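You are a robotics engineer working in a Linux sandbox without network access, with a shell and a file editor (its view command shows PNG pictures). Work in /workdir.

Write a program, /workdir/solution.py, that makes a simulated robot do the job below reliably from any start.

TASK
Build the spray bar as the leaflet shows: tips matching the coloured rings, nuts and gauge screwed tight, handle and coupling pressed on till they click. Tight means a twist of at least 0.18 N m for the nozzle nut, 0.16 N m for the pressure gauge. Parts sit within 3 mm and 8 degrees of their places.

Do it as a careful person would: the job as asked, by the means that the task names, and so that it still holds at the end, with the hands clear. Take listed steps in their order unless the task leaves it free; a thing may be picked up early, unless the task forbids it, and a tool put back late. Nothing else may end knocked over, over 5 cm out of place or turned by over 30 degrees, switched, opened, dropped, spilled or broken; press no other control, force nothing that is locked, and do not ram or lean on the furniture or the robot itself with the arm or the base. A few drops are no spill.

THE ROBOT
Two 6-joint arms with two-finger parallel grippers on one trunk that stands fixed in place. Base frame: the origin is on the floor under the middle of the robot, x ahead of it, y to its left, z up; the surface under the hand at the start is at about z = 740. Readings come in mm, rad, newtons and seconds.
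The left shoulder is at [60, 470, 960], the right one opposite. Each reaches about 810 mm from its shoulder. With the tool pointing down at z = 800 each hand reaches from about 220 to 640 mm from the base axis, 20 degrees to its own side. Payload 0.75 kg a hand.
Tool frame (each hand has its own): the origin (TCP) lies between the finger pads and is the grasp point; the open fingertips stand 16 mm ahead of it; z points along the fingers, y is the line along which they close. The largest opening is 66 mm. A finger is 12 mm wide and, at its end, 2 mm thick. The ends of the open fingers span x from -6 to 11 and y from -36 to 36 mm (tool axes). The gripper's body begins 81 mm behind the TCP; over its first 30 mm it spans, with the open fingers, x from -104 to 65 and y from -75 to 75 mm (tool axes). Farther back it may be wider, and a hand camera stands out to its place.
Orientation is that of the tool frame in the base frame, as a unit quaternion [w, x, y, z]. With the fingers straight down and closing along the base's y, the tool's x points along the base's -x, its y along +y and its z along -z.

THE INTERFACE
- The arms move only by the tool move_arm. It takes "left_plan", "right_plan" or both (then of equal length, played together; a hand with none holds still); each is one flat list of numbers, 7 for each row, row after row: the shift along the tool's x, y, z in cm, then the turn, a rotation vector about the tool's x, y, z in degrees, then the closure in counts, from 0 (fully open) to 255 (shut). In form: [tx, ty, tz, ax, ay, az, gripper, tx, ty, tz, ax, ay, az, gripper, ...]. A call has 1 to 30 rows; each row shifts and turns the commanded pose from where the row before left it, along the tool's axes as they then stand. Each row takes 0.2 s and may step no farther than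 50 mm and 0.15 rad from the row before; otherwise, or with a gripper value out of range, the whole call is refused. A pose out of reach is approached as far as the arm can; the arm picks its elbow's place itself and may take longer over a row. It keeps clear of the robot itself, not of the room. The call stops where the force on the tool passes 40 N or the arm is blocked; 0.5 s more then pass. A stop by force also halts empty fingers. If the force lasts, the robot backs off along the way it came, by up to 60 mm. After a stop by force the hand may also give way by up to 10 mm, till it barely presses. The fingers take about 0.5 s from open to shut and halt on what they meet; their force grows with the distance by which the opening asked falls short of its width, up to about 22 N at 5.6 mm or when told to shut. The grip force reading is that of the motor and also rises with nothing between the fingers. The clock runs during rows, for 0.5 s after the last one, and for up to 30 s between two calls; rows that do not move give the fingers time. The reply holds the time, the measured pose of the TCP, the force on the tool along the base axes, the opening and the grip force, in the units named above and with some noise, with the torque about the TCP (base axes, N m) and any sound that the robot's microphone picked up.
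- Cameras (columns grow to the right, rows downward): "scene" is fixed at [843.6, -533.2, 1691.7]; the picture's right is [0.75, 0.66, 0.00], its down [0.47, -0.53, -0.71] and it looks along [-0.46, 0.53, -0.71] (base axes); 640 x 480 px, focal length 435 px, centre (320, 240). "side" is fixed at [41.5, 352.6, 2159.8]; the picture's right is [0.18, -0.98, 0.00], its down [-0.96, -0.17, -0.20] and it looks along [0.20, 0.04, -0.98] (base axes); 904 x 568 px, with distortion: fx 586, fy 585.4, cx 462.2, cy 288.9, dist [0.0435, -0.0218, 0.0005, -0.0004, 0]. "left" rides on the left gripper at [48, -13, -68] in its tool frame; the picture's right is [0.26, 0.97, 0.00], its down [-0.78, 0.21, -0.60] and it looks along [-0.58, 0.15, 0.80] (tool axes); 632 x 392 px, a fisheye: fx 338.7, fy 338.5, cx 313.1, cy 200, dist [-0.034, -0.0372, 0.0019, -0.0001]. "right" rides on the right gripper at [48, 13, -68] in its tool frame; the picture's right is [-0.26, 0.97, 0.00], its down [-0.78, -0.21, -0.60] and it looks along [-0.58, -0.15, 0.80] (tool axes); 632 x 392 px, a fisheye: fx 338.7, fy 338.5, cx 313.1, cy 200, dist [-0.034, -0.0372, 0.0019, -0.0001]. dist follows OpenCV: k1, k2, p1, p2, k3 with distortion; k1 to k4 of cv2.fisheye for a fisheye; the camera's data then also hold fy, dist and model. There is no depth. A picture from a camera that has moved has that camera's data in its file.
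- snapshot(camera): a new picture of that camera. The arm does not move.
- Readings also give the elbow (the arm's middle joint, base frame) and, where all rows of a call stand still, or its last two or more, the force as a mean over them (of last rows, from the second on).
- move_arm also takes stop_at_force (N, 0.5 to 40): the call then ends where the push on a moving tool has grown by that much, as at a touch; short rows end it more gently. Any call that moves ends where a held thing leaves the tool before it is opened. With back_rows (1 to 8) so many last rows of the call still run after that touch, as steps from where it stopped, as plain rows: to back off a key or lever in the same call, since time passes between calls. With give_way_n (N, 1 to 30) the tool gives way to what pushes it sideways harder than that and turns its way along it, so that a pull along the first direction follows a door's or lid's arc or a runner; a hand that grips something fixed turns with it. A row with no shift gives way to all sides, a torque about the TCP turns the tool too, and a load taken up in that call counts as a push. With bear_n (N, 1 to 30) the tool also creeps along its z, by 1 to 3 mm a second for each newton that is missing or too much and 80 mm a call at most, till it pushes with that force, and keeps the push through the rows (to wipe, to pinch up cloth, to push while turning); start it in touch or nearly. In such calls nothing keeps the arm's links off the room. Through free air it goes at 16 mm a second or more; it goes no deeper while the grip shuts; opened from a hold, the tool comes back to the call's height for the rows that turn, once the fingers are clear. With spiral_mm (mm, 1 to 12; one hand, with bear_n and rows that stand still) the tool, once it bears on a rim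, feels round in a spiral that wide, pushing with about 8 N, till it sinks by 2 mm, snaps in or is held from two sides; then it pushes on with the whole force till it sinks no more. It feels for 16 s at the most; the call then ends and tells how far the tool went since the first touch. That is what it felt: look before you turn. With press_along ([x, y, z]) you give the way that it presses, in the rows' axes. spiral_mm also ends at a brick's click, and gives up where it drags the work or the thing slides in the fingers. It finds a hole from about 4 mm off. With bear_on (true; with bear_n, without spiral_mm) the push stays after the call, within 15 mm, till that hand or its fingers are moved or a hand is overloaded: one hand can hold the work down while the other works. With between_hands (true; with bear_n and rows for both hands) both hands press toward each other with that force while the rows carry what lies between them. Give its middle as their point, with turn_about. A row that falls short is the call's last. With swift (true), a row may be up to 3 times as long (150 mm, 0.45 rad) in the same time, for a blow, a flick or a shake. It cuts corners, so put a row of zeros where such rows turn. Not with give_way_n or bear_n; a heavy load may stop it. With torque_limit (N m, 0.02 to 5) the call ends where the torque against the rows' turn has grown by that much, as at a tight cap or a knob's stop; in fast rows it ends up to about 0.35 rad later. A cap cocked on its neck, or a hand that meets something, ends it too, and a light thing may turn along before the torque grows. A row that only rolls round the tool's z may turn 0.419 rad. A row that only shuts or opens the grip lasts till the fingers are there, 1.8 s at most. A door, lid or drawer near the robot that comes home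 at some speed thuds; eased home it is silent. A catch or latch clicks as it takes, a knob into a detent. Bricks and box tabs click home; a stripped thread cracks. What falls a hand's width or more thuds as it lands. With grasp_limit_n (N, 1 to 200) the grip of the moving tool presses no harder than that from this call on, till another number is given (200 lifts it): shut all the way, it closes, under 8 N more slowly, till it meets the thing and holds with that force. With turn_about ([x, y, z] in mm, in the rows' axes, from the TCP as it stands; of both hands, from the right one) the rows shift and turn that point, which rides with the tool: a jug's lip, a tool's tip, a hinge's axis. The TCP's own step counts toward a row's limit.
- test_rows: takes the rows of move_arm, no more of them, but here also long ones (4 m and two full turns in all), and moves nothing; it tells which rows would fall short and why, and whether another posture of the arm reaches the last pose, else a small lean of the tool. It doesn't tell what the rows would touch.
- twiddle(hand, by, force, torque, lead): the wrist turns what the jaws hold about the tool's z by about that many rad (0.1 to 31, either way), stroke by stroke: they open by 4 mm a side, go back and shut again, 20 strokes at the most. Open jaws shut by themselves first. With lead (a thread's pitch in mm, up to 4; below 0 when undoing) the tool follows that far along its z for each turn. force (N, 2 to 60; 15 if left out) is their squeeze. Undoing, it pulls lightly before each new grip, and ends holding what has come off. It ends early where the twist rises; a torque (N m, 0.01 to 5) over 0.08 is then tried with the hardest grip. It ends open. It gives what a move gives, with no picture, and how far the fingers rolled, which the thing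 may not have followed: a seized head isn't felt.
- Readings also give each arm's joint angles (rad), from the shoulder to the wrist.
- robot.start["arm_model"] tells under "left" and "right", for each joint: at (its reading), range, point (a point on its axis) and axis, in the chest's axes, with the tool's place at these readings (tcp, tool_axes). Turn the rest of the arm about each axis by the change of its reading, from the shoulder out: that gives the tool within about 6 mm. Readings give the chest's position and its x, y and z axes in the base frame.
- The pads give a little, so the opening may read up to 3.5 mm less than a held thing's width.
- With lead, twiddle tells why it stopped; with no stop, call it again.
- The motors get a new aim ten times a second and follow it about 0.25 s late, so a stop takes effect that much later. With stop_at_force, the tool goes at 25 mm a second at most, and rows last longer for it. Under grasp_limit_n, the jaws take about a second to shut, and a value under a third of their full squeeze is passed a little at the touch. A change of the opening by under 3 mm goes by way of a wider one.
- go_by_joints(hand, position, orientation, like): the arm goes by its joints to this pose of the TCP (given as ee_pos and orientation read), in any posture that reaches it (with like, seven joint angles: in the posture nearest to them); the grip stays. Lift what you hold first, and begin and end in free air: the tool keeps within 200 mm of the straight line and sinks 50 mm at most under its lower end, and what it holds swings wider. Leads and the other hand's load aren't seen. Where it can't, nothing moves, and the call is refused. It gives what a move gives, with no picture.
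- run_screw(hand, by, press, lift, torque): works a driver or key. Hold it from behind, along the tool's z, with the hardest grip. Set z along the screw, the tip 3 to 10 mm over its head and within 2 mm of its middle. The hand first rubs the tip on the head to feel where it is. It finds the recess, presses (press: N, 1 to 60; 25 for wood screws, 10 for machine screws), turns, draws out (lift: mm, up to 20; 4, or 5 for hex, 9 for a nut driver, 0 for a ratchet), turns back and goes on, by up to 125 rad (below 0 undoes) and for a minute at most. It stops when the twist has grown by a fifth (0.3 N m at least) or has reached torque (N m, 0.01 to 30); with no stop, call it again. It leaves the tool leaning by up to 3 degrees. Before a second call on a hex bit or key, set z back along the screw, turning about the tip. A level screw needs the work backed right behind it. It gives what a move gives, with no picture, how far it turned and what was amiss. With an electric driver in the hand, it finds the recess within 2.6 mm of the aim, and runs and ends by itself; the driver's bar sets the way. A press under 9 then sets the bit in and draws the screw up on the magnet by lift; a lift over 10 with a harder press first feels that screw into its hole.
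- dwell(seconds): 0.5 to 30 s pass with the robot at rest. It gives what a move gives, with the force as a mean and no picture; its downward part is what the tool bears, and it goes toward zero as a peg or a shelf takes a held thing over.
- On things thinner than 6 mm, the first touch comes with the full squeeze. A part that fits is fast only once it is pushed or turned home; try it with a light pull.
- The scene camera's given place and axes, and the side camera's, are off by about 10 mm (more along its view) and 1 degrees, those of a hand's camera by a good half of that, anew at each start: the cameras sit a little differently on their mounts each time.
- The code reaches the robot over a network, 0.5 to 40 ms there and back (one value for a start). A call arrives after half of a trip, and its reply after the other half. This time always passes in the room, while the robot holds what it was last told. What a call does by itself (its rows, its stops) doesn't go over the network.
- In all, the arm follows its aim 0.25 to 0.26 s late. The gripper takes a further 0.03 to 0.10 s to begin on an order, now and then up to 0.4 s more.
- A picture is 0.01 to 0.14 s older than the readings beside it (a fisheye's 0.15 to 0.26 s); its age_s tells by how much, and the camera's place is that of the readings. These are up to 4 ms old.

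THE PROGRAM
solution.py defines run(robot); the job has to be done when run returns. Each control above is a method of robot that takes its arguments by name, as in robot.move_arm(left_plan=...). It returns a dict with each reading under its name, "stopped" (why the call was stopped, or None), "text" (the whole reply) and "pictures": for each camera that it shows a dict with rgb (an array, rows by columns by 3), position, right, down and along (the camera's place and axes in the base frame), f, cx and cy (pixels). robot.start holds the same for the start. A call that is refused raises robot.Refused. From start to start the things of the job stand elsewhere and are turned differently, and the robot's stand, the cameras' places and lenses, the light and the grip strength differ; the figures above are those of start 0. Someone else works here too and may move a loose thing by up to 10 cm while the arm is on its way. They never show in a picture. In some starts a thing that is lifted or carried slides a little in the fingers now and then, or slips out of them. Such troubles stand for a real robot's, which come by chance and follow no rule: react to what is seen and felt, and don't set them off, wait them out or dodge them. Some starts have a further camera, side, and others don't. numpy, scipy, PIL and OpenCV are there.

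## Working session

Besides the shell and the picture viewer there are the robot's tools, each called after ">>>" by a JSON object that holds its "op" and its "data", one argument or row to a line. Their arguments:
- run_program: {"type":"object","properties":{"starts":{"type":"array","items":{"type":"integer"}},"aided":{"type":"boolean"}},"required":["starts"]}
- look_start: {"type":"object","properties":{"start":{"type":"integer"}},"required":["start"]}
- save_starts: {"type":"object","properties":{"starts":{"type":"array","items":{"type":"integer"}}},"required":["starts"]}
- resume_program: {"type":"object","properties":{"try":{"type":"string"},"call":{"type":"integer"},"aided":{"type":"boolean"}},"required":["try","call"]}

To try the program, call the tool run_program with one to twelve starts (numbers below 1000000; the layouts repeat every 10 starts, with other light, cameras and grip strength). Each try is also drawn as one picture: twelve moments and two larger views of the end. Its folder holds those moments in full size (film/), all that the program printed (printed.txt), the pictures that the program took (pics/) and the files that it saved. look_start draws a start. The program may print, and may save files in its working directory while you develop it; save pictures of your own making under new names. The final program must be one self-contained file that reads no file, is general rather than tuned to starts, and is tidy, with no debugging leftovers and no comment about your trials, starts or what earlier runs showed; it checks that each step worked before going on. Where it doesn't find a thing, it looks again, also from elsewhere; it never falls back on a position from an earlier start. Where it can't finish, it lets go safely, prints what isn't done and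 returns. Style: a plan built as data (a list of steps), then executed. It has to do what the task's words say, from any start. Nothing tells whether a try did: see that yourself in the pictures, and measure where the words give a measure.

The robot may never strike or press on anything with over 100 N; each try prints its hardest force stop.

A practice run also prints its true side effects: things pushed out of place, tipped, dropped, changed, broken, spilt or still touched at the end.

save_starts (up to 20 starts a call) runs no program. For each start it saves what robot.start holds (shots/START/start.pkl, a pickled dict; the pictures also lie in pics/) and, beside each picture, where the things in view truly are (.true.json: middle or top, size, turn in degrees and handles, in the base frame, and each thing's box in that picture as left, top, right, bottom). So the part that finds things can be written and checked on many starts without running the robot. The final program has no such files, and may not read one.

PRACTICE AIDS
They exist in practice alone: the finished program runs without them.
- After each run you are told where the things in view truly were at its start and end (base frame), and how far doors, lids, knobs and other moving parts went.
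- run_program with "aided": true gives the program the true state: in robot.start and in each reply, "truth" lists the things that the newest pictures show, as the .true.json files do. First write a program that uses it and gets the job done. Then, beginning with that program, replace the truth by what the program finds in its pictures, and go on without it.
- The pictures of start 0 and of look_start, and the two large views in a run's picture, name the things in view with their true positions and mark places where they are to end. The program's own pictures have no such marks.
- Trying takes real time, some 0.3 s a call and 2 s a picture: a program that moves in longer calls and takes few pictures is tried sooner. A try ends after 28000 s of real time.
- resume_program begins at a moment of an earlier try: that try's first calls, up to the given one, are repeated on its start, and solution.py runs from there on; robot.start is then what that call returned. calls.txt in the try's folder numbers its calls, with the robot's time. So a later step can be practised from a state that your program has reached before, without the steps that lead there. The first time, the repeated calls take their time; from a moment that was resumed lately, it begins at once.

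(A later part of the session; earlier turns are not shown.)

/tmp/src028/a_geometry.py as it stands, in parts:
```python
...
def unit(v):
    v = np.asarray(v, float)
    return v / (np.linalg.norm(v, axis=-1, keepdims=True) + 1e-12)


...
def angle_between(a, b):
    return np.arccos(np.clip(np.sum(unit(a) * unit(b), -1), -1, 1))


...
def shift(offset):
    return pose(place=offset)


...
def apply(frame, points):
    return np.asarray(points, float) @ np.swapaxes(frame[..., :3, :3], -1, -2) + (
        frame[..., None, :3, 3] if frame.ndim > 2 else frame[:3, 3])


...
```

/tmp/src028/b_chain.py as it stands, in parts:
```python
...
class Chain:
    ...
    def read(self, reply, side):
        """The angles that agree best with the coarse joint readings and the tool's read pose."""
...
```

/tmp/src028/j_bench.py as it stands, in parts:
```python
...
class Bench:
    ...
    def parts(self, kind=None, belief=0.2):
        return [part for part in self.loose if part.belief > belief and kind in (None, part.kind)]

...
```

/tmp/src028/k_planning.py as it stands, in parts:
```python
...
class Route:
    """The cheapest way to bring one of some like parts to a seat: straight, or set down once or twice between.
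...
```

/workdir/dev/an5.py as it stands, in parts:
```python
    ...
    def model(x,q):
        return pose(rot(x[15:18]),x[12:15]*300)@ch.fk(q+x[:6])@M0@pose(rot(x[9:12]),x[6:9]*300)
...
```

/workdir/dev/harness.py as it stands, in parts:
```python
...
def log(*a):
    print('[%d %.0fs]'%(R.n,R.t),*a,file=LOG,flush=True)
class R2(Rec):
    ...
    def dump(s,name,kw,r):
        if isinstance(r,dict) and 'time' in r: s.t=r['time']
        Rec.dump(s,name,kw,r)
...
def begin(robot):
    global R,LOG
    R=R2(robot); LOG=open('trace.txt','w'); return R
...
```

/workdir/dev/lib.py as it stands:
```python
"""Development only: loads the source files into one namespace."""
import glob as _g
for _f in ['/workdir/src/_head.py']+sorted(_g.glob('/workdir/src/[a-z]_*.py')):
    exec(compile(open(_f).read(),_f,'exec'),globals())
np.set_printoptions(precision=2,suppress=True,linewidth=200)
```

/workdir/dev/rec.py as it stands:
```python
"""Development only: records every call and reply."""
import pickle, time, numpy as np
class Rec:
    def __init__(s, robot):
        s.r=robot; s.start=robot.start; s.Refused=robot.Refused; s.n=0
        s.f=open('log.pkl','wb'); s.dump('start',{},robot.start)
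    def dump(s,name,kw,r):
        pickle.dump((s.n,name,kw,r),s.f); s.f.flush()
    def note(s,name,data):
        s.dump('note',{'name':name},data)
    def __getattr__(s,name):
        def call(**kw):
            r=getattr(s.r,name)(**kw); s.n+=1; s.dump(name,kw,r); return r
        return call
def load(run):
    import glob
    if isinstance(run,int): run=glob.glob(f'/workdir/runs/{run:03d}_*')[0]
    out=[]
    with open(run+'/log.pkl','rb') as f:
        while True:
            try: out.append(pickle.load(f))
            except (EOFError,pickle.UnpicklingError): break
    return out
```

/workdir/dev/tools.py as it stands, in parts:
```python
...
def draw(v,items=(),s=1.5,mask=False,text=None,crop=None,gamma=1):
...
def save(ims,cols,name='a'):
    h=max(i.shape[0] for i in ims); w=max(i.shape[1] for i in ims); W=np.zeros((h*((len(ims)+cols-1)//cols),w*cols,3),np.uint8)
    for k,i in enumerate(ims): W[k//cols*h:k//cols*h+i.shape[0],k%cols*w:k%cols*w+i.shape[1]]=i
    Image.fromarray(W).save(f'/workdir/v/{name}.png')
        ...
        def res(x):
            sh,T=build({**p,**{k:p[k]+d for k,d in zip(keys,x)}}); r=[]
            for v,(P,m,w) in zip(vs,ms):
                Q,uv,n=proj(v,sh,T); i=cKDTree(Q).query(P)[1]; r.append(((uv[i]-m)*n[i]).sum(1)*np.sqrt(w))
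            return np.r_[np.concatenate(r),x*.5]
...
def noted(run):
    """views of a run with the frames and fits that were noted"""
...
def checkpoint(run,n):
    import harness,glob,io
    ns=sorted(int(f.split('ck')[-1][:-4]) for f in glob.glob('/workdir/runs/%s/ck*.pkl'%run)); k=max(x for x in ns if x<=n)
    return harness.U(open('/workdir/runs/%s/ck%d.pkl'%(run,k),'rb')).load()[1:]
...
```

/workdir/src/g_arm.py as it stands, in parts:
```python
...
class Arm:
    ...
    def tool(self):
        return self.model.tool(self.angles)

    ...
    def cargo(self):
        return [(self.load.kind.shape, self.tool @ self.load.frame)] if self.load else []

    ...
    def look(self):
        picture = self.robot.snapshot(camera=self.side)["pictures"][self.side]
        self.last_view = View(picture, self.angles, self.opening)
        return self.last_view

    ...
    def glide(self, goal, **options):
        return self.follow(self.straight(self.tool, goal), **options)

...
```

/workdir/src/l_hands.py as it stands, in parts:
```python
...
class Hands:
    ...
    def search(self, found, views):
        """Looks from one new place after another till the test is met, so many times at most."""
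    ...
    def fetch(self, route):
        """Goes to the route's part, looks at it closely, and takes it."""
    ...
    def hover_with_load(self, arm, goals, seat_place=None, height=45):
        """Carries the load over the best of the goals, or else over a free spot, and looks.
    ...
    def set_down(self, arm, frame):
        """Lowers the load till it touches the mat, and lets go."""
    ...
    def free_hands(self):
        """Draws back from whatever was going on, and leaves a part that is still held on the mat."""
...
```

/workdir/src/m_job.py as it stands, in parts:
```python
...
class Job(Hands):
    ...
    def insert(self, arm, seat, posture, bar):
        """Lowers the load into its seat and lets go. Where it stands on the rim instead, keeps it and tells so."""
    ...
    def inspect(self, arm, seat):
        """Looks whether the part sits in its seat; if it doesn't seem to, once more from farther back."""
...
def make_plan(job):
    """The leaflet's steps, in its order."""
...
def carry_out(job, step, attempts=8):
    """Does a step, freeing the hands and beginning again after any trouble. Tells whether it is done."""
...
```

```bash
cd /workdir/dev; cat > u20.py <<'E'
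from tools import *
import re,glob,os,harness
harness.log=lambda *a:None
PE=np.array([(0, 0, 0), (0, 0, 0), (1, 0, 0), (-1, 0, 0), (0, 1, 0), (0, -1, 0)])*1.5
def vec(s): return np.array(s.split(),float)
for run in sorted(glob.glob('/workdir/runs/0[23]*/trace.txt')):
    name=run.split('/')[-2]
    if int(name[:3])<int(sys.argv[1]): continue
    T=open(run).read().splitlines()
    try: job,_=checkpoint(name,10**6)
    except Exception as e: print(name,'no ck'); continue
    on=False; cur=None; out=[]
    for l in T:
        if 'STEP' in l: on='put a nut' in l; k=0; step=l.split()[-1]; cur=None
        if not on: continue
        if ' route ' in l: k=0; cur=None
        m=re.search(r'go (\w+) \((.*?)\) lean (\d+).* q \[(.*?)\]',l)
        if m:
            if cur and cur.get('g'): out.append(cur); k+=1
            cur=dict(side=m[1],at=vec(m[2]),lean=int(m[3]),q=vec(m[4]),k=k,step=step,ok=False,n=l.split()[0])
        if cur is None: continue
        m=re.search(r'load \((.*?)\)',l)
        if m and cur['at'][2]>115: cur['load']=vec(m[1]); cur['g']=[]
        m=re.search(r'glide to \((.*?)\) miss \((.*?)\) Fz (\S+)',l)
        if m and 'g' in cur: cur['g'].append((vec(m[1]),vec(m[2]),float(m[3])))
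        if 'mounted' in l: cur['ok']=True; out.append(cur); cur=None
    for c in out:
        arm=next(a for a in job.arms if a.side==c['side']); tool=arm.model.tool(c['q']); eye=(tool@arm.model.mount)[:3,3]
        d=apply(tool,c['load'])-eye; u=unit(d*(1,1,0)); v=np.cross(Z,u); el=np.degrees(np.arcsin(-unit(d)[2]))
        g=c['g']; i=int(np.argmin([x[0][2] for x in g])); j=max([a for a in range(i) if g[a][0][2]>g[i][0][2]+5] or [0])
        e=g[j][1]+PE[c['k']%6]
        print(name[4:],c['n'],'n'+c['step'],c['side'][0],'lean',c['lean'],'el %.0f'%el,'k',c['k'],'along %.1f side %.1f'%(e@u,e@v),'load',c['load'],'OK' if c['ok'] else '--')
E
python u20.py 22 2>&1 | cut -c1-130
```

```text
start43 [277 n1 r lean 0 el 62 k 0 along 0.2 side 0.8 load [ 2.2 -0.1 16.1] OK
start43 [340 n2 r lean 0 el 61 k 0 along -0.3 side 0.4 load [ 3.  -0.3 14.6] --
start43 [348 n2 r lean 0 el 62 k 1 along -0.8 side 1.2 load [ 3.  -0.3 14.7] OK
start43 [395 n3 l lean 35 el 24 k 0 along 1.7 side -0.8 load [ 5.4  0.1 13.8] --
start43 [405 n3 l lean 35 el 23 k 1 along 1.2 side 0.1 load [ 5.7  0.1 13.3] OK
start43 [476 n4 l lean 20 el 35 k 0 along -0.6 side -0.0 load [2.2 0.2 8.8] OK
start43 [567 n5 l lean 10 el 65 k 0 along -0.4 side -1.3 load [ 2.1  0.2 15.4] OK
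start40 [283 n1 r lean 0 el 64 k 0 along 0.8 side -0.8 load [ 4.4 -0.1 15.4] OK
start40 [350 n2 r lean 0 el 64 k 0 along 0.6 side 0.2 load [ 2.8 -0.1 15.6] OK
start40 [399 n3 l lean 35 el 26 k 0 along 0.5 side 0.7 load [ 5.1  0.1 13.3] OK
start40 [448 n4 l lean 20 el 41 k 0 along 1.1 side -0.4 load [ 3.7  0.2 13.2] OK
start40 [515 n5 l lean 5 el 63 k 0 along 0.7 side -0.5 load [ 2.3  0.3 14.8] OK
start46 [290 n1 r lean 5 el 69 k 0 along -0.9 side -0.8 load [ 1.4 -0.  15.4] OK
start46 [339 n2 r lean 25 el 81 k 0 along -0.6 side -1.5 load [ 2.7 -0.1 12.3] OK
start46 [387 n3 l lean 30 el 80 k 0 along 0.1 side -1.4 load [ 1.3  0.  14. ] OK
start46 [434 n4 l lean 20 el 74 k 0 along 0.3 side 0.1 load [ 2.5 -0.   7.4] OK
start46 [501 n5 l lean 15 el 48 k 0 along 0.3 side 0.3 load [ 5.8  0.2 13.3] OK
start52 [344 n1 r lean 25 el 39 k 0 along 0.4 side 0.2 load [ 7.8 -0.  16.5] OK
start52 [434 n2 r lean 0 el 63 k 0 along -0.7 side -1.0 load [ 4.5 -0.1 15.3] OK
start52 [504 n3 r lean 5 el 59 k 0 along -1.5 side 0.4 load [ 6.4 -0.1 15.7] OK
start52 [552 n4 l lean 40 el 25 k 0 along -0.2 side 1.3 load [ 6.9  0.  15.2] OK
start52 [630 n5 l lean 25 el 38 k 0 along 0.0 side 0.6 load [ 4.1  0.2 14.3] --
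start52 [638 n5 l lean 25 el 38 k 1 along -0.8 side -0.3 load [ 4.5  0.2 13.8] --
start52 [652 n5 l lean 28 el 35 k 2 along 2.7 side 0.8 load [ 4.5  0.2 13.8] --
start52 [660 n5 l lean 28 el 36 k 3 along 0.2 side -1.0 load [ 5.5  0.2 12.5] --
start52 [669 n5 l lean 40 el 24 k 4 along -1.6 side 0.4 load [ 5.5  0.2 12.6] OK
start45 [242 n1 r lean 30 el 33 k 0 along -0.6 side -0.7 load [ 2.7 -0.  12.1] --
start45 [252 n1 r lean 37 el 26 k 1 along 0.7 side 0.6 load [ 2.9  0.  11.6] --
start45 [260 n1 r lean 36 el 27 k 2 along 0.2 side -2.1 load [ 2.9  0.  11.7] --
start45 [268 n1 r lean 37 el 26 k 3 along -0.4 side 0.0 load [ 2.9  0.1 11.4] --
start45 [276 n1 r lean 37 el 26 k 4 along -0.0 side -0.9 load [ 2.8  0.  11.4] OK
start45 [340 n2 r lean 0 el 64 k 0 along -0.6 side -0.1 load [ 5.8 -0.2  8.3] OK
start45 [405 n3 r lean 0 el 60 k 0 along -0.2 side 0.9 load [ 1.9 -0.1  7.5] OK
start45 [450 n4 l lean 30 el 32 k 0 along 0.4 side -1.0 load [ 4.9  0.1 14.4] OK
start45 [496 n5 l lean 35 el 23 k 0 along 0.2 side -0.9 load [3.6 0.  7.3] --
start45 [504 n5 l lean 35 el 24 k 1 along -0.1 side 0.6 load [ 3.7 -0.   7.2] --
start45 [512 n5 l lean 35 el 23 k 2 along 1.3 side 0.4 load [3.7 0.  7.2] --
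start45 [526 n5 l lean 35 el 24 k 3 along -1.3 side -1.4 load [ 3.6 -0.   7.2] OK
start48 [289 n1 r lean 0 el 59 k 0 along -0.2 side -0.0 load [ 1.4 -0.  12.3] OK
start48 [352 n2 r lean 0 el 58 k 0 along 0.9 side -0.5 load [ 0.6  0.  13.2] --
start48 [360 n2 r lean 1 el 58 k 1 along -1.3 side 0.1 load [ 1.  -0.1 12.8] --
start48 [368 n2 r lean 2 el 55 k 2 along 1.4 side -0.1 load [ 1.  -0.1 12.8] --
start48 [376 n2 r lean 3 el 55 k 3 along -2.0 side 1.0 load [ 1.7 -0.1 12.5] OK
start48 [428 n3 l lean 35 el 28 k 0 along -0.7 side -0.9 load [10.2  0.2 15.5] --
start48 [437 n3 l lean 35 el 28 k 1 along 0.3 side -0.4 load [11.   0.2 14.2] --
start48 [445 n3 l lean 43 el 20 k 2 along 1.8 side 1.4 load [11.2  0.3 13.9] --
start48 [455 n3 l lean 54 el 7 k 3 along -2.7 side -0.2 load [11.8  0.2 12. ] --
start48 [470 n3 l lean 55 el 8 k 4 along -1.2 side 2.9 load [11.7  0.  12.2] OK
start48 [528 n4 l lean 20 el 35 k 0 along 0.0 side 1.4 load [0.1 0.1 9.2] OK
start48 [595 n5 l lean 35 el 24 k 0 along -0.2 side 0.2 load [ 5.5  0.2 12.4] OK
start64 [290 n1 r lean 10 el 47 k 0 along -0.4 side -0.2 load [-4.1  0.   9.9] OK
start64 [353 n2 r lean 10 el 52 k 0 along 0.8 side -0.1 load [ 5.6 -0.2  9.5] OK
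start64 [421 n3 l lean 35 el 25 k 0 along -0.1 side -0.8 load [ 7.   0.2 11.2] --
start64 [432 n3 l lean 35 el 25 k 1 along -1.0 side 0.2 load [ 7.  -0.1 10.8] --
start64 [446 n3 l lean 40 el 20 k 2 along -0.1 side 0.7 load [ 7.  -0.1 10.9] --
start64 [460 n3 l lean 54 el 7 k 3 along -0.5 side 0.7 load [ 7.1  0.7 14.3] --
start64 [468 n3 l lean 54 el 7 k 4 along -0.7 side 0.9 load [ 7.1  0.8 14.3] --
start64 [477 n3 l lean 54 el 8 k 5 along 0.6 side -1.4 load [ 7.1  0.9 14.3] OK
start64 [554 n4 l lean 20 el 38 k 0 along 1.4 side 0.5 load [7.  0.2 5. ] OK
start64 [624 n5 l lean 25 el 34 k 0 along 0.4 side 0.2 load [ 3.1  0.1 14.7] OK
029_start51 no ck
030_start51 no ck
031_start1 no ck
031_start11 no ck
start47 [260 n1 r lean 30 el 30 k 0 along -0.0 side 0.4 load [ 6.3 -0.1 14.6] --
start47 [267 n1 r lean 30 el 29 k 1 along -0.5 side 0.1 load [ 6.4  0.  14.6] --
start47 [274 n1 r lean 32 el 27 k 2 along 1.0 side -1.4 load [ 6.6  0.1 14.4] --
start47 [281 n1 r lean 33 el 27 k 3 along -0.9 side -0.1 load [ 6.6  0.1 14.3] OK
start47 [350 n2 r lean 0 el 58 k 0 along 0.1 side 0.8 load [ 3.9 -0.1 15.3] OK
start47 [396 n3 l lean 30 el 80 k 0 along 1.8 side 1.0 load [ 0.7  0.2 14.5] --
start47 [405 n3 l lean 30 el 81 k 1 along 0.3 side 0.1 load [ 0.8  0.3 14.4] OK
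start47 [454 n4 l lean 20 el 43 k 0 along 0.1 side -0.5 load [ 6.4  0.2 14.5] --
start47 [462 n4 l lean 21 el 43 k 1 along 2.2 side 0.7 load [ 6.6  0.2 14.2] --
start47 [471 n4 l lean 23 el 40 k 2 along 2.2 side 1.0 load [ 7.   0.2 13.5] --
start47 [480 n4 l lean 28 el 35 k 3 along -1.6 side -0.1 load [ 7.2  0.2 13. ] OK
start47 [547 n5 l lean 40 el 22 k 0 along 1.0 side -0.0 load [ 7.4  0.1 12.5] --
start47 [554 n5 l lean 41 el 23 k 1 along -0.6 side -0.2 load [ 7.5  0.1 12.4] OK
start61 [298 n1 r lean 20 el 44 k 0 along 2.3 side 0.5 load [ 5.7 -0.1 15.3] OK
start61 [367 n2 r lean 0 el 62 k 0 along 1.3 side -0.7 load [ 2.5 -0.1 16.6] OK
start61 [414 n3 l lean 40 el 24 k 0 along 1.6 side 0.4 load [ 5.3  0.  17.7] --
start61 [423 n3 l lean 41 el 23 k 1 along -0.8 side 0.9 load [ 6.1  0.  16.8] --
start61 [431 n3 l lean 48 el 17 k 2 along 2.8 side 2.3 load [ 6.4  0.  16.5] --
start61 [449 n3 l lean 54 el 11 k 3 along -1.3 side -0.1 load [ 7.   0.1 16.2] --
start61 [461 n3 l lean 54 el 10 k 4 along -0.6 side -0.3 load [ 7.2  0.1 14.2] --
start61 [470 n3 l lean 56 el 8 k 5 along 0.9 side -1.1 load [ 6.9  0.  13.2] --
start61 [494 n3 l lean 40 el 24 k 0 along 1.2 side -0.1 load [ 5.8  0.1 14.2] --
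start61 [505 n3 l lean 48 el 14 k 1 along -0.5 side -0.3 load [ 6.5 -0.2 13.3] --
start61 [516 n3 l lean 48 el 15 k 2 along 0.6 side 1.0 load [ 6.5  0.1 13.3] --
start61 [533 n3 l lean 50 el 14 k 3 along -0.6 side -1.2 load [ 6.8  0.2 12.9] --
start61 [543 n3 l lean 55 el 9 k 4 along 0.3 side 0.4 load [ 7.3  0.2 12.7] --
start61 [552 n3 l lean 55 el 9 k 5 along 1.3 side -0.6 load [ 7.3  0.2 12.7] --
start61 [583 n3 l lean 40 el 24 k 0 along -0.5 side 0.3 load [ 6.7 -0.1 13.3] --
start61 [591 n3 l lean 40 el 23 k 1 along 1.5 side 0.2 load [ 6.9 -0.1 13. ] --
start61 [609 n3 l lean 55 el 8 k 2 along 0.5 side -0.8 load [ 7.8 -0.  12.6] --
start61 [620 n3 l lean 55 el 8 k 3 along -1.3 side -2.8 load [ 7.7  0.  12.4] --
start61 [631 n3 l lean 55 el 9 k 4 along -1.8 side 0.3 load [ 8.  -0.  11.2] --
start61 [639 n3 l lean 55 el 9 k 5 along 1.5 side -0.5 load [ 8.1 -0.  11.2] --
start61 [664 n3 l lean 40 el 24 k 0 along 1.8 side 0.3 load [ 5.7  0.1 14.2] --
start61 [675 n3 l lean 48 el 14 k 1 along -0.0 side 1.2 load [ 6.4 -0.1 13.3] --
start61 [688 n3 l lean 55 el 8 k 2 along 1.6 side 1.0 load [ 6.9 -0.3 14.9] --
start61 [696 n3 l lean 56 el 8 k 3 along -2.6 side -0.6 load [ 7.  -0.1 13.5] OK
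start61 [760 n4 l lean 30 el 34 k 0 along 0.1 side 0.0 load [ 6.7  0.3 13.8] --
start61 [767 n4 l lean 30 el 34 k 1 along 0.7 side 0.1 load [ 6.8  0.3 13.8] --
start61 [779 n4 l lean 31 el 33 k 2 along 3.6 side 1.8 load [ 7.5  0.3 12.8] --
start61 [797 n4 l lean 44 el 20 k 3 along -1.2 side -0.4 load [ 8.   0.2 12. ] OK
start61 [864 n5 l lean 30 el 34 k 0 along -0.3 side 0.9 load [ 6.  -0.  14.2] --
start61 [871 n5 l lean 30 el 33 k 1 along 0.0 side 0.6 load [ 6.1 -0.1 14.1] --
start61 [879 n5 l lean 31 el 32 k 2 along 0.9 side -0.4 load [ 6.8 -0.  13.2] --
start61 [887 n5 l lean 38 el 25 k 3 along -1.2 side 0.1 load [ 7.1 -0.  12.6] OK
```

```bash
cd /workdir/dev; cat > u21.py <<'E'
from tools import *
V=noted(sys.argv[1]); ims=[]
for n in map(int,sys.argv[2:]):
    v=min(V,key=lambda v:abs(v.n-n)); s,f=v.items[1]; v.free=v.lens
    ims+=[draw(v,[],s=3.6,crop=(f[:3,3],85),gamma=.5),draw(v,[(s,f)],s=3.6,crop=(f[:3,3],85),text=str(v.n),gamma=.5)]
save(ims,2)
E
python u21.py 032_start61 415 761; python - <<'E'
import json,glob
f=sorted(glob.glob('/workdir/shots/7/pics/*scene.true.json'))[0]
d=json.load(open(f)); print({t['name']:t['size'] for t in d['things']})
E
cat > x4.py <<'E'
from harness import *
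import harness
def run(robot):
    R=begin(robot); job=Job(R); plan=make_plan(job); carry_out(job,plan[0]); bench=job.bench
    seats=plan[1].arguments[0]; job.empty_seats=list(seats); job.search(lambda: len(bench.parts(NUT,.33))>=4,8)
    rng=np.random.default_rng(1); out=[]; last={}
    snap=R.snapshot
    def snapshot(**k):
        r=snap(**k); last['t']=r['truth']; return r
    R.snapshot=snapshot
    for seat in (seats[12],seats[11],seats[10],seats[2]):
        try:
            for _ in range(3):
                route=Route(job.arms,bench,bench.parts(seat.kind),seat.frame(bench.bar)); job.fetch(route); arm=route.arm
                goal,frame,seen=job.hover_with_load(arm,route.goals,route.seat[:3,3],seat.clear-seat.rest+18)
                if goal.seat: break
                job.set_down(arm,frame)
            base=arm.tool
            for k in range(9):
                job.glide(arm,shift(rng.uniform(-3,3,3))@base,pace=.3,rest=2)
                view,bar=job.look(arm,stock=False)
                out.append((seat.kind.name,seat.y,arm.side,arm.cargo[0][1],bar,view.frame,arm.load.frame,arm.tool,last['t'],R.n))
                pickle.dump(out,open('res.pkl','wb'))
            posture=inv(bench.bar)@frame
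            ok=job.insert(arm,seat,shift(-1.3*unit((arm.cargo[0][1][:3,3]-view.eye))*(1,1,0))@posture,bar); harness.log('INSERT',ok)
            if ok: job.inspect(arm,seat); out.append(('seated',seat.y,last['t']))
            else: job.free_hands()
        except Trouble as t: job.free_hands()
    pickle.dump(out,open('res.pkl','wb'))
E
cat > ../solution.py <<'E'
import sys; sys.path.insert(0,'/workdir/dev')
from x4 import run
E
cat rec.py
```

```text
{'nozzle strainer': [19.0, 19.0, 33.0], 'red spray tip': [19.0, 19.0, 22.0], 'yellow spray tip': [19.0, 19.0, 22.0], 'blue spray tip': [19.0, 19.0, 22.0], 'nozzle nut': [31.0, 31.0, 24.0], 'pressure gauge': [50.0, 50.0, 46.0]}
"""Development only: records every call and reply."""
import pickle, time, numpy as np
class Rec:
    def __init__(s, robot):
        s.r=robot; s.start=robot.start; s.Refused=robot.Refused; s.n=0
        s.f=open('log.pkl','wb'); s.dump('start',{},robot.start)
    def dump(s,name,kw,r):
        pickle.dump((s.n,name,kw,r),s.f); s.f.flush()
    def note(s,name,data):
        s.dump('note',{'name':name},data)
    def __getattr__(s,name):
        def call(**kw):
            r=getattr(s.r,name)(**kw); s.n+=1; s.dump(name,kw,r); return r
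        return call
def load(run):
    import glob
    if isinstance(run,int): run=glob.glob(f'/workdir/runs/{run:03d}_*')[0]
    out=[]
    with open(run+'/log.pkl','rb') as f:
        while True:
            try: out.append(pickle.load(f))
            except (EOFError,pickle.UnpicklingError): break
    return out
```

View /workdir/v/a.png

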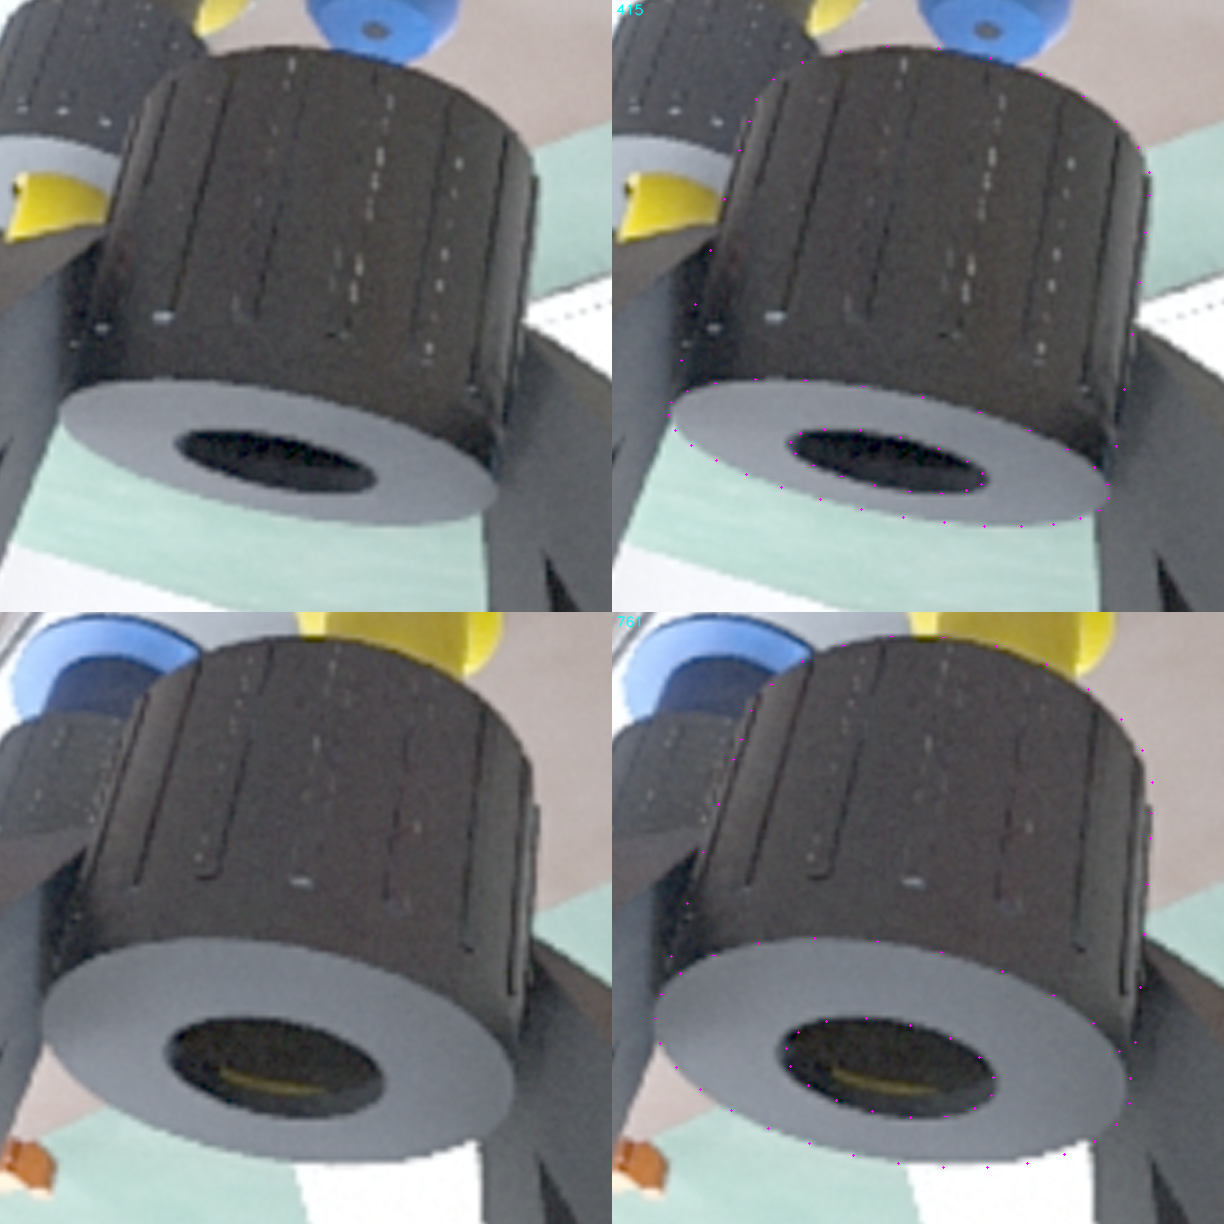

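>>> {"op": "run_program", "data": {
  "starts": [47,61],
  "aided": true
}}

```text
start 47: the program ran to its end; ended at 185 s after 118 calls; force stops 0; side effects: none; picture: runs/033_start47/film.png
truly, at the start (base frame, mm): nozzle strainer middle [573.0, 202.0, 764.0], turned -61.0 degrees; red spray tip middle [583.0, -98.0, 759.0], turned 125.0 degrees; nozzle strainer middle [306.0, 298.0, 764.0], turned -95.0 degrees; yellow spray tip middle [331.0, 129.0, 759.0], turned 151.0 degrees; nozzle strainer middle [284.0, 241.0, 764.0], turned -170.0 degrees; blue spray tip middle [554.0, -238.0, 759.0], turned -99.0 degrees; nozzle strainer middle [335.0, -63.0, 764.0], turned 0.0 degrees; yellow spray tip middle [312.0, -461.0, 759.0], turned -176.0 degrees; nozzle strainer middle [357.0, 193.0, 764.0], turned 18.0 degrees; red spray tip middle [370.0, -443.0, 759.0], turned 56.0 degrees; nozzle nut middle [418.0, 358.0, 760.0], turned 63.0 degrees; nozzle nut middle [386.0, 302.0, 760.0], turned -53.0 degrees; nozzle nut middle [550.0, 285.0, 760.0], turned -148.0 degrees; nozzle nut middle [275.0, 169.0, 760.0], turned -76.0 degrees; nozzle nut middle [744.0, 251.0, 752.0], turned 70.0 degrees; pressure gauge middle [621.0, -399.0, 763.0], turned -178.0 degrees
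truly, at the end (base frame, mm): nozzle strainer middle [573.0, 202.0, 764.0], turned -61.0 degrees; red spray tip middle [583.0, -98.0, 759.0], turned 125.0 degrees; nozzle strainer middle [306.0, 298.0, 764.0], turned -95.0 degrees; yellow spray tip middle [331.0, 129.0, 759.0], turned 151.0 degrees; nozzle strainer middle [284.0, 241.0, 764.0], turned -170.0 degrees; blue spray tip middle [554.0, -238.0, 759.0], turned -99.0 degrees; nozzle strainer middle [292.0, -25.0, 764.0], turned 22.0 degrees; yellow spray tip middle [312.0, -461.0, 759.0], turned -176.0 degrees; nozzle strainer middle [357.0, 193.0, 764.0], turned 18.0 degrees; red spray tip middle [370.0, -443.0, 759.0], turned 56.0 degrees; nozzle nut middle [418.0, 358.0, 760.0], turned 63.0 degrees; nozzle nut middle [386.0, 302.0, 760.0], turned -53.0 degrees; nozzle nut middle [470.0, -85.0, 833.0], turned -67.0 degrees; nozzle nut middle [289.0, 118.0, 760.0], turned -74.0 degrees; nozzle nut middle [744.0, 251.0, 752.0], turned 70.0 degrees; pressure gauge middle [621.0, -399.0, 763.0], turned -178.0 degrees

start 61: the program ran to its end; ended at 314 s after 220 calls; force stops 0; side effects: none; picture: runs/033_start61/film.png
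truly, at the start (base frame, mm): nozzle strainer middle [398.0, 362.0, 764.0], turned 109.0 degrees; red spray tip middle [616.0, 7.0, 759.0], turned 15.0 degrees; nozzle strainer middle [399.0, 459.0, 756.0], turned 32.0 degrees; yellow spray tip middle [353.0, -351.0, 759.0], turned -123.0 degrees; nozzle strainer middle [438.0, 7.0, 764.0], turned 101.0 degrees; blue spray tip middle [318.0, -190.0, 759.0], turned -80.0 degrees; nozzle strainer middle [342.0, 270.0, 764.0], turned -167.0 degrees; yellow spray tip middle [423.0, -35.0, 759.0], turned -20.0 degrees; nozzle strainer middle [596.0, 213.0, 764.0], turned -70.0 degrees; red spray tip middle [392.0, -97.0, 759.0], turned -23.0 degrees; nozzle nut middle [675.0, 179.0, 752.0], turned 45.0 degrees; nozzle nut middle [432.0, 302.0, 760.0], turned -144.0 degrees; nozzle nut middle [357.0, 95.0, 760.0], turned -19.0 degrees; nozzle nut middle [695.0, 256.0, 752.0], turned 89.0 degrees; nozzle nut middle [523.0, 378.0, 760.0], turned -177.0 degrees; pressure gauge middle [589.0, -481.0, 771.0], turned 81.0 degrees
truly, at the end (base frame, mm): nozzle strainer middle [398.0, 362.0, 764.0], turned 109.0 degrees; red spray tip middle [616.0, 7.0, 759.0], turned 15.0 degrees; nozzle strainer middle [399.0, 459.0, 756.0], turned 32.0 degrees; yellow spray tip middle [353.0, -351.0, 759.0], turned -123.0 degrees; nozzle strainer middle [307.0, 63.0, 764.0], turned 133.0 degrees; blue spray tip middle [318.0, -190.0, 759.0], turned -80.0 degrees; nozzle strainer middle [342.0, 270.0, 764.0], turned -167.0 degrees; yellow spray tip middle [423.0, -35.0, 759.0], turned -20.0 degrees; nozzle strainer middle [596.0, 213.0, 764.0], turned -70.0 degrees; red spray tip middle [392.0, -97.0, 759.0], turned -23.0 degrees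; nozzle nut middle [675.0, 179.0, 752.0], turned 45.0 degrees; nozzle nut middle [520.0, -155.0, 833.0], turned 176.0 degrees; nozzle nut middle [520.0, -85.0, 833.0], turned -33.0 degrees; nozzle nut middle [695.0, 256.0, 752.0], turned 89.0 degrees; nozzle nut middle [341.0, 2.0, 760.0], turned 176.0 degrees; pressure gauge middle [589.0, -481.0, 771.0], turned 81.0 degrees
```

```bash
cd /workdir/dev; cat > u22.py <<'E'
from tools import *
import itertools
np.set_printoptions(precision=2,suppress=True)
for run,O in (('033_start47',(470,-85,748)),('033_start61',(520,-85,748))):
    D=[d for d in pickle.load(open('/workdir/runs/%s/res.pkl'%run,'rb')) if d[0]!='seated']
    for key,g in itertools.groupby(D,lambda d:d[:3]):
        E=[];B=[];TL=[]
        for name,y,side,F,bar,cam,lf,tool,truth,n in g:
            things=truth['things'] if isinstance(truth,dict) else truth
            if isinstance(truth,dict) and 'things' not in truth: print(truth.keys())
            c=apply(F,Z*(0 if name=='nut' else 16.35-28.4))
            t=min(things,key=lambda t:norm(np.array(t['centre'])-O-c)); e=np.array(t['centre'])-O-c
            if norm(e)>8: continue
            d=c-cam[:3,3]; u=unit(d*(1,1,0)); v=np.cross(Z,u); M=np.array([u,v,Z])
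            E.append(M@e); B.append(M@(Y*y-apply(bar,Y*y))); TL.append((t['tilt'],np.degrees(angle_between(F[:3,2],Z))))
        if E: print(run,key,len(E),'el %.0f'%np.degrees(np.arcsin(-unit(d)[2])),'true-est part',np.mean(E,0),np.std(E,0),'nozzle',np.mean(B,0),np.std(B,0),'tilt',np.mean(TL,0),n)
E
python u22.py; grep -h "INSERT\|TROUBLE" ../runs/033*/trace.txt
```

```text
033_start47 ('nut', 0, 'left') 9 el 81 true-est part [0.31 0.24 0.18] [0.42 0.2  0.42] nozzle [-0.29  0.13  0.82] [0.12 0.07 0.08] tilt [1.   1.96] 46
033_start47 ('strainer', 0, 'right') 9 el 60 true-est part [ 0.81 -0.39 -0.97] [0.3  0.25 0.15] nozzle [ 0.04 -0.03  0.19] [0.05 0.05 0.08] tilt [1.33 1.06] 99
033_start61 ('nut', 0, 'right') 9 el 43 true-est part [ 0.12  0.4  -0.5 ] [0.18 0.27 0.24] nozzle [-0.21  0.37  0.04] [0.14 0.1  0.09] tilt [0.78 1.21] 45
033_start61 ('nut', -70, 'right') 9 el 62 true-est part [ 0.18  0.32 -1.05] [0.24 0.29 0.22] nozzle [-0.2   0.23  0.46] [0.06 0.1  0.15] tilt [1.67 1.63] 103
033_start61 ('nut', -140, 'right') 9 el 62 true-est part [ 0.23  0.14 -0.62] [0.26 0.23 0.33] nozzle [-0.26 -0.04  0.6 ] [0.07 0.07 0.21] tilt [1.22 1.15] 161
033_start61 ('strainer', 0, 'right') 9 el 54 true-est part [ 0.66  0.16 -1.38] [0.4  0.52 0.31] nozzle [-0.19  0.12  0.16] [0.06 0.03 0.09] tilt [0.67 1.62] 204
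[54 93s] INSERT True
[66 117s] TROUBLE the fingers did not close on the nut as they should
[69 125s] TROUBLE the nut is not as it was seen before
[108 171s] INSERT False
[51 81s] INSERT True
[109 163s] INSERT True
[165 242s] INSERT False
[209 296s] INSERT False
```

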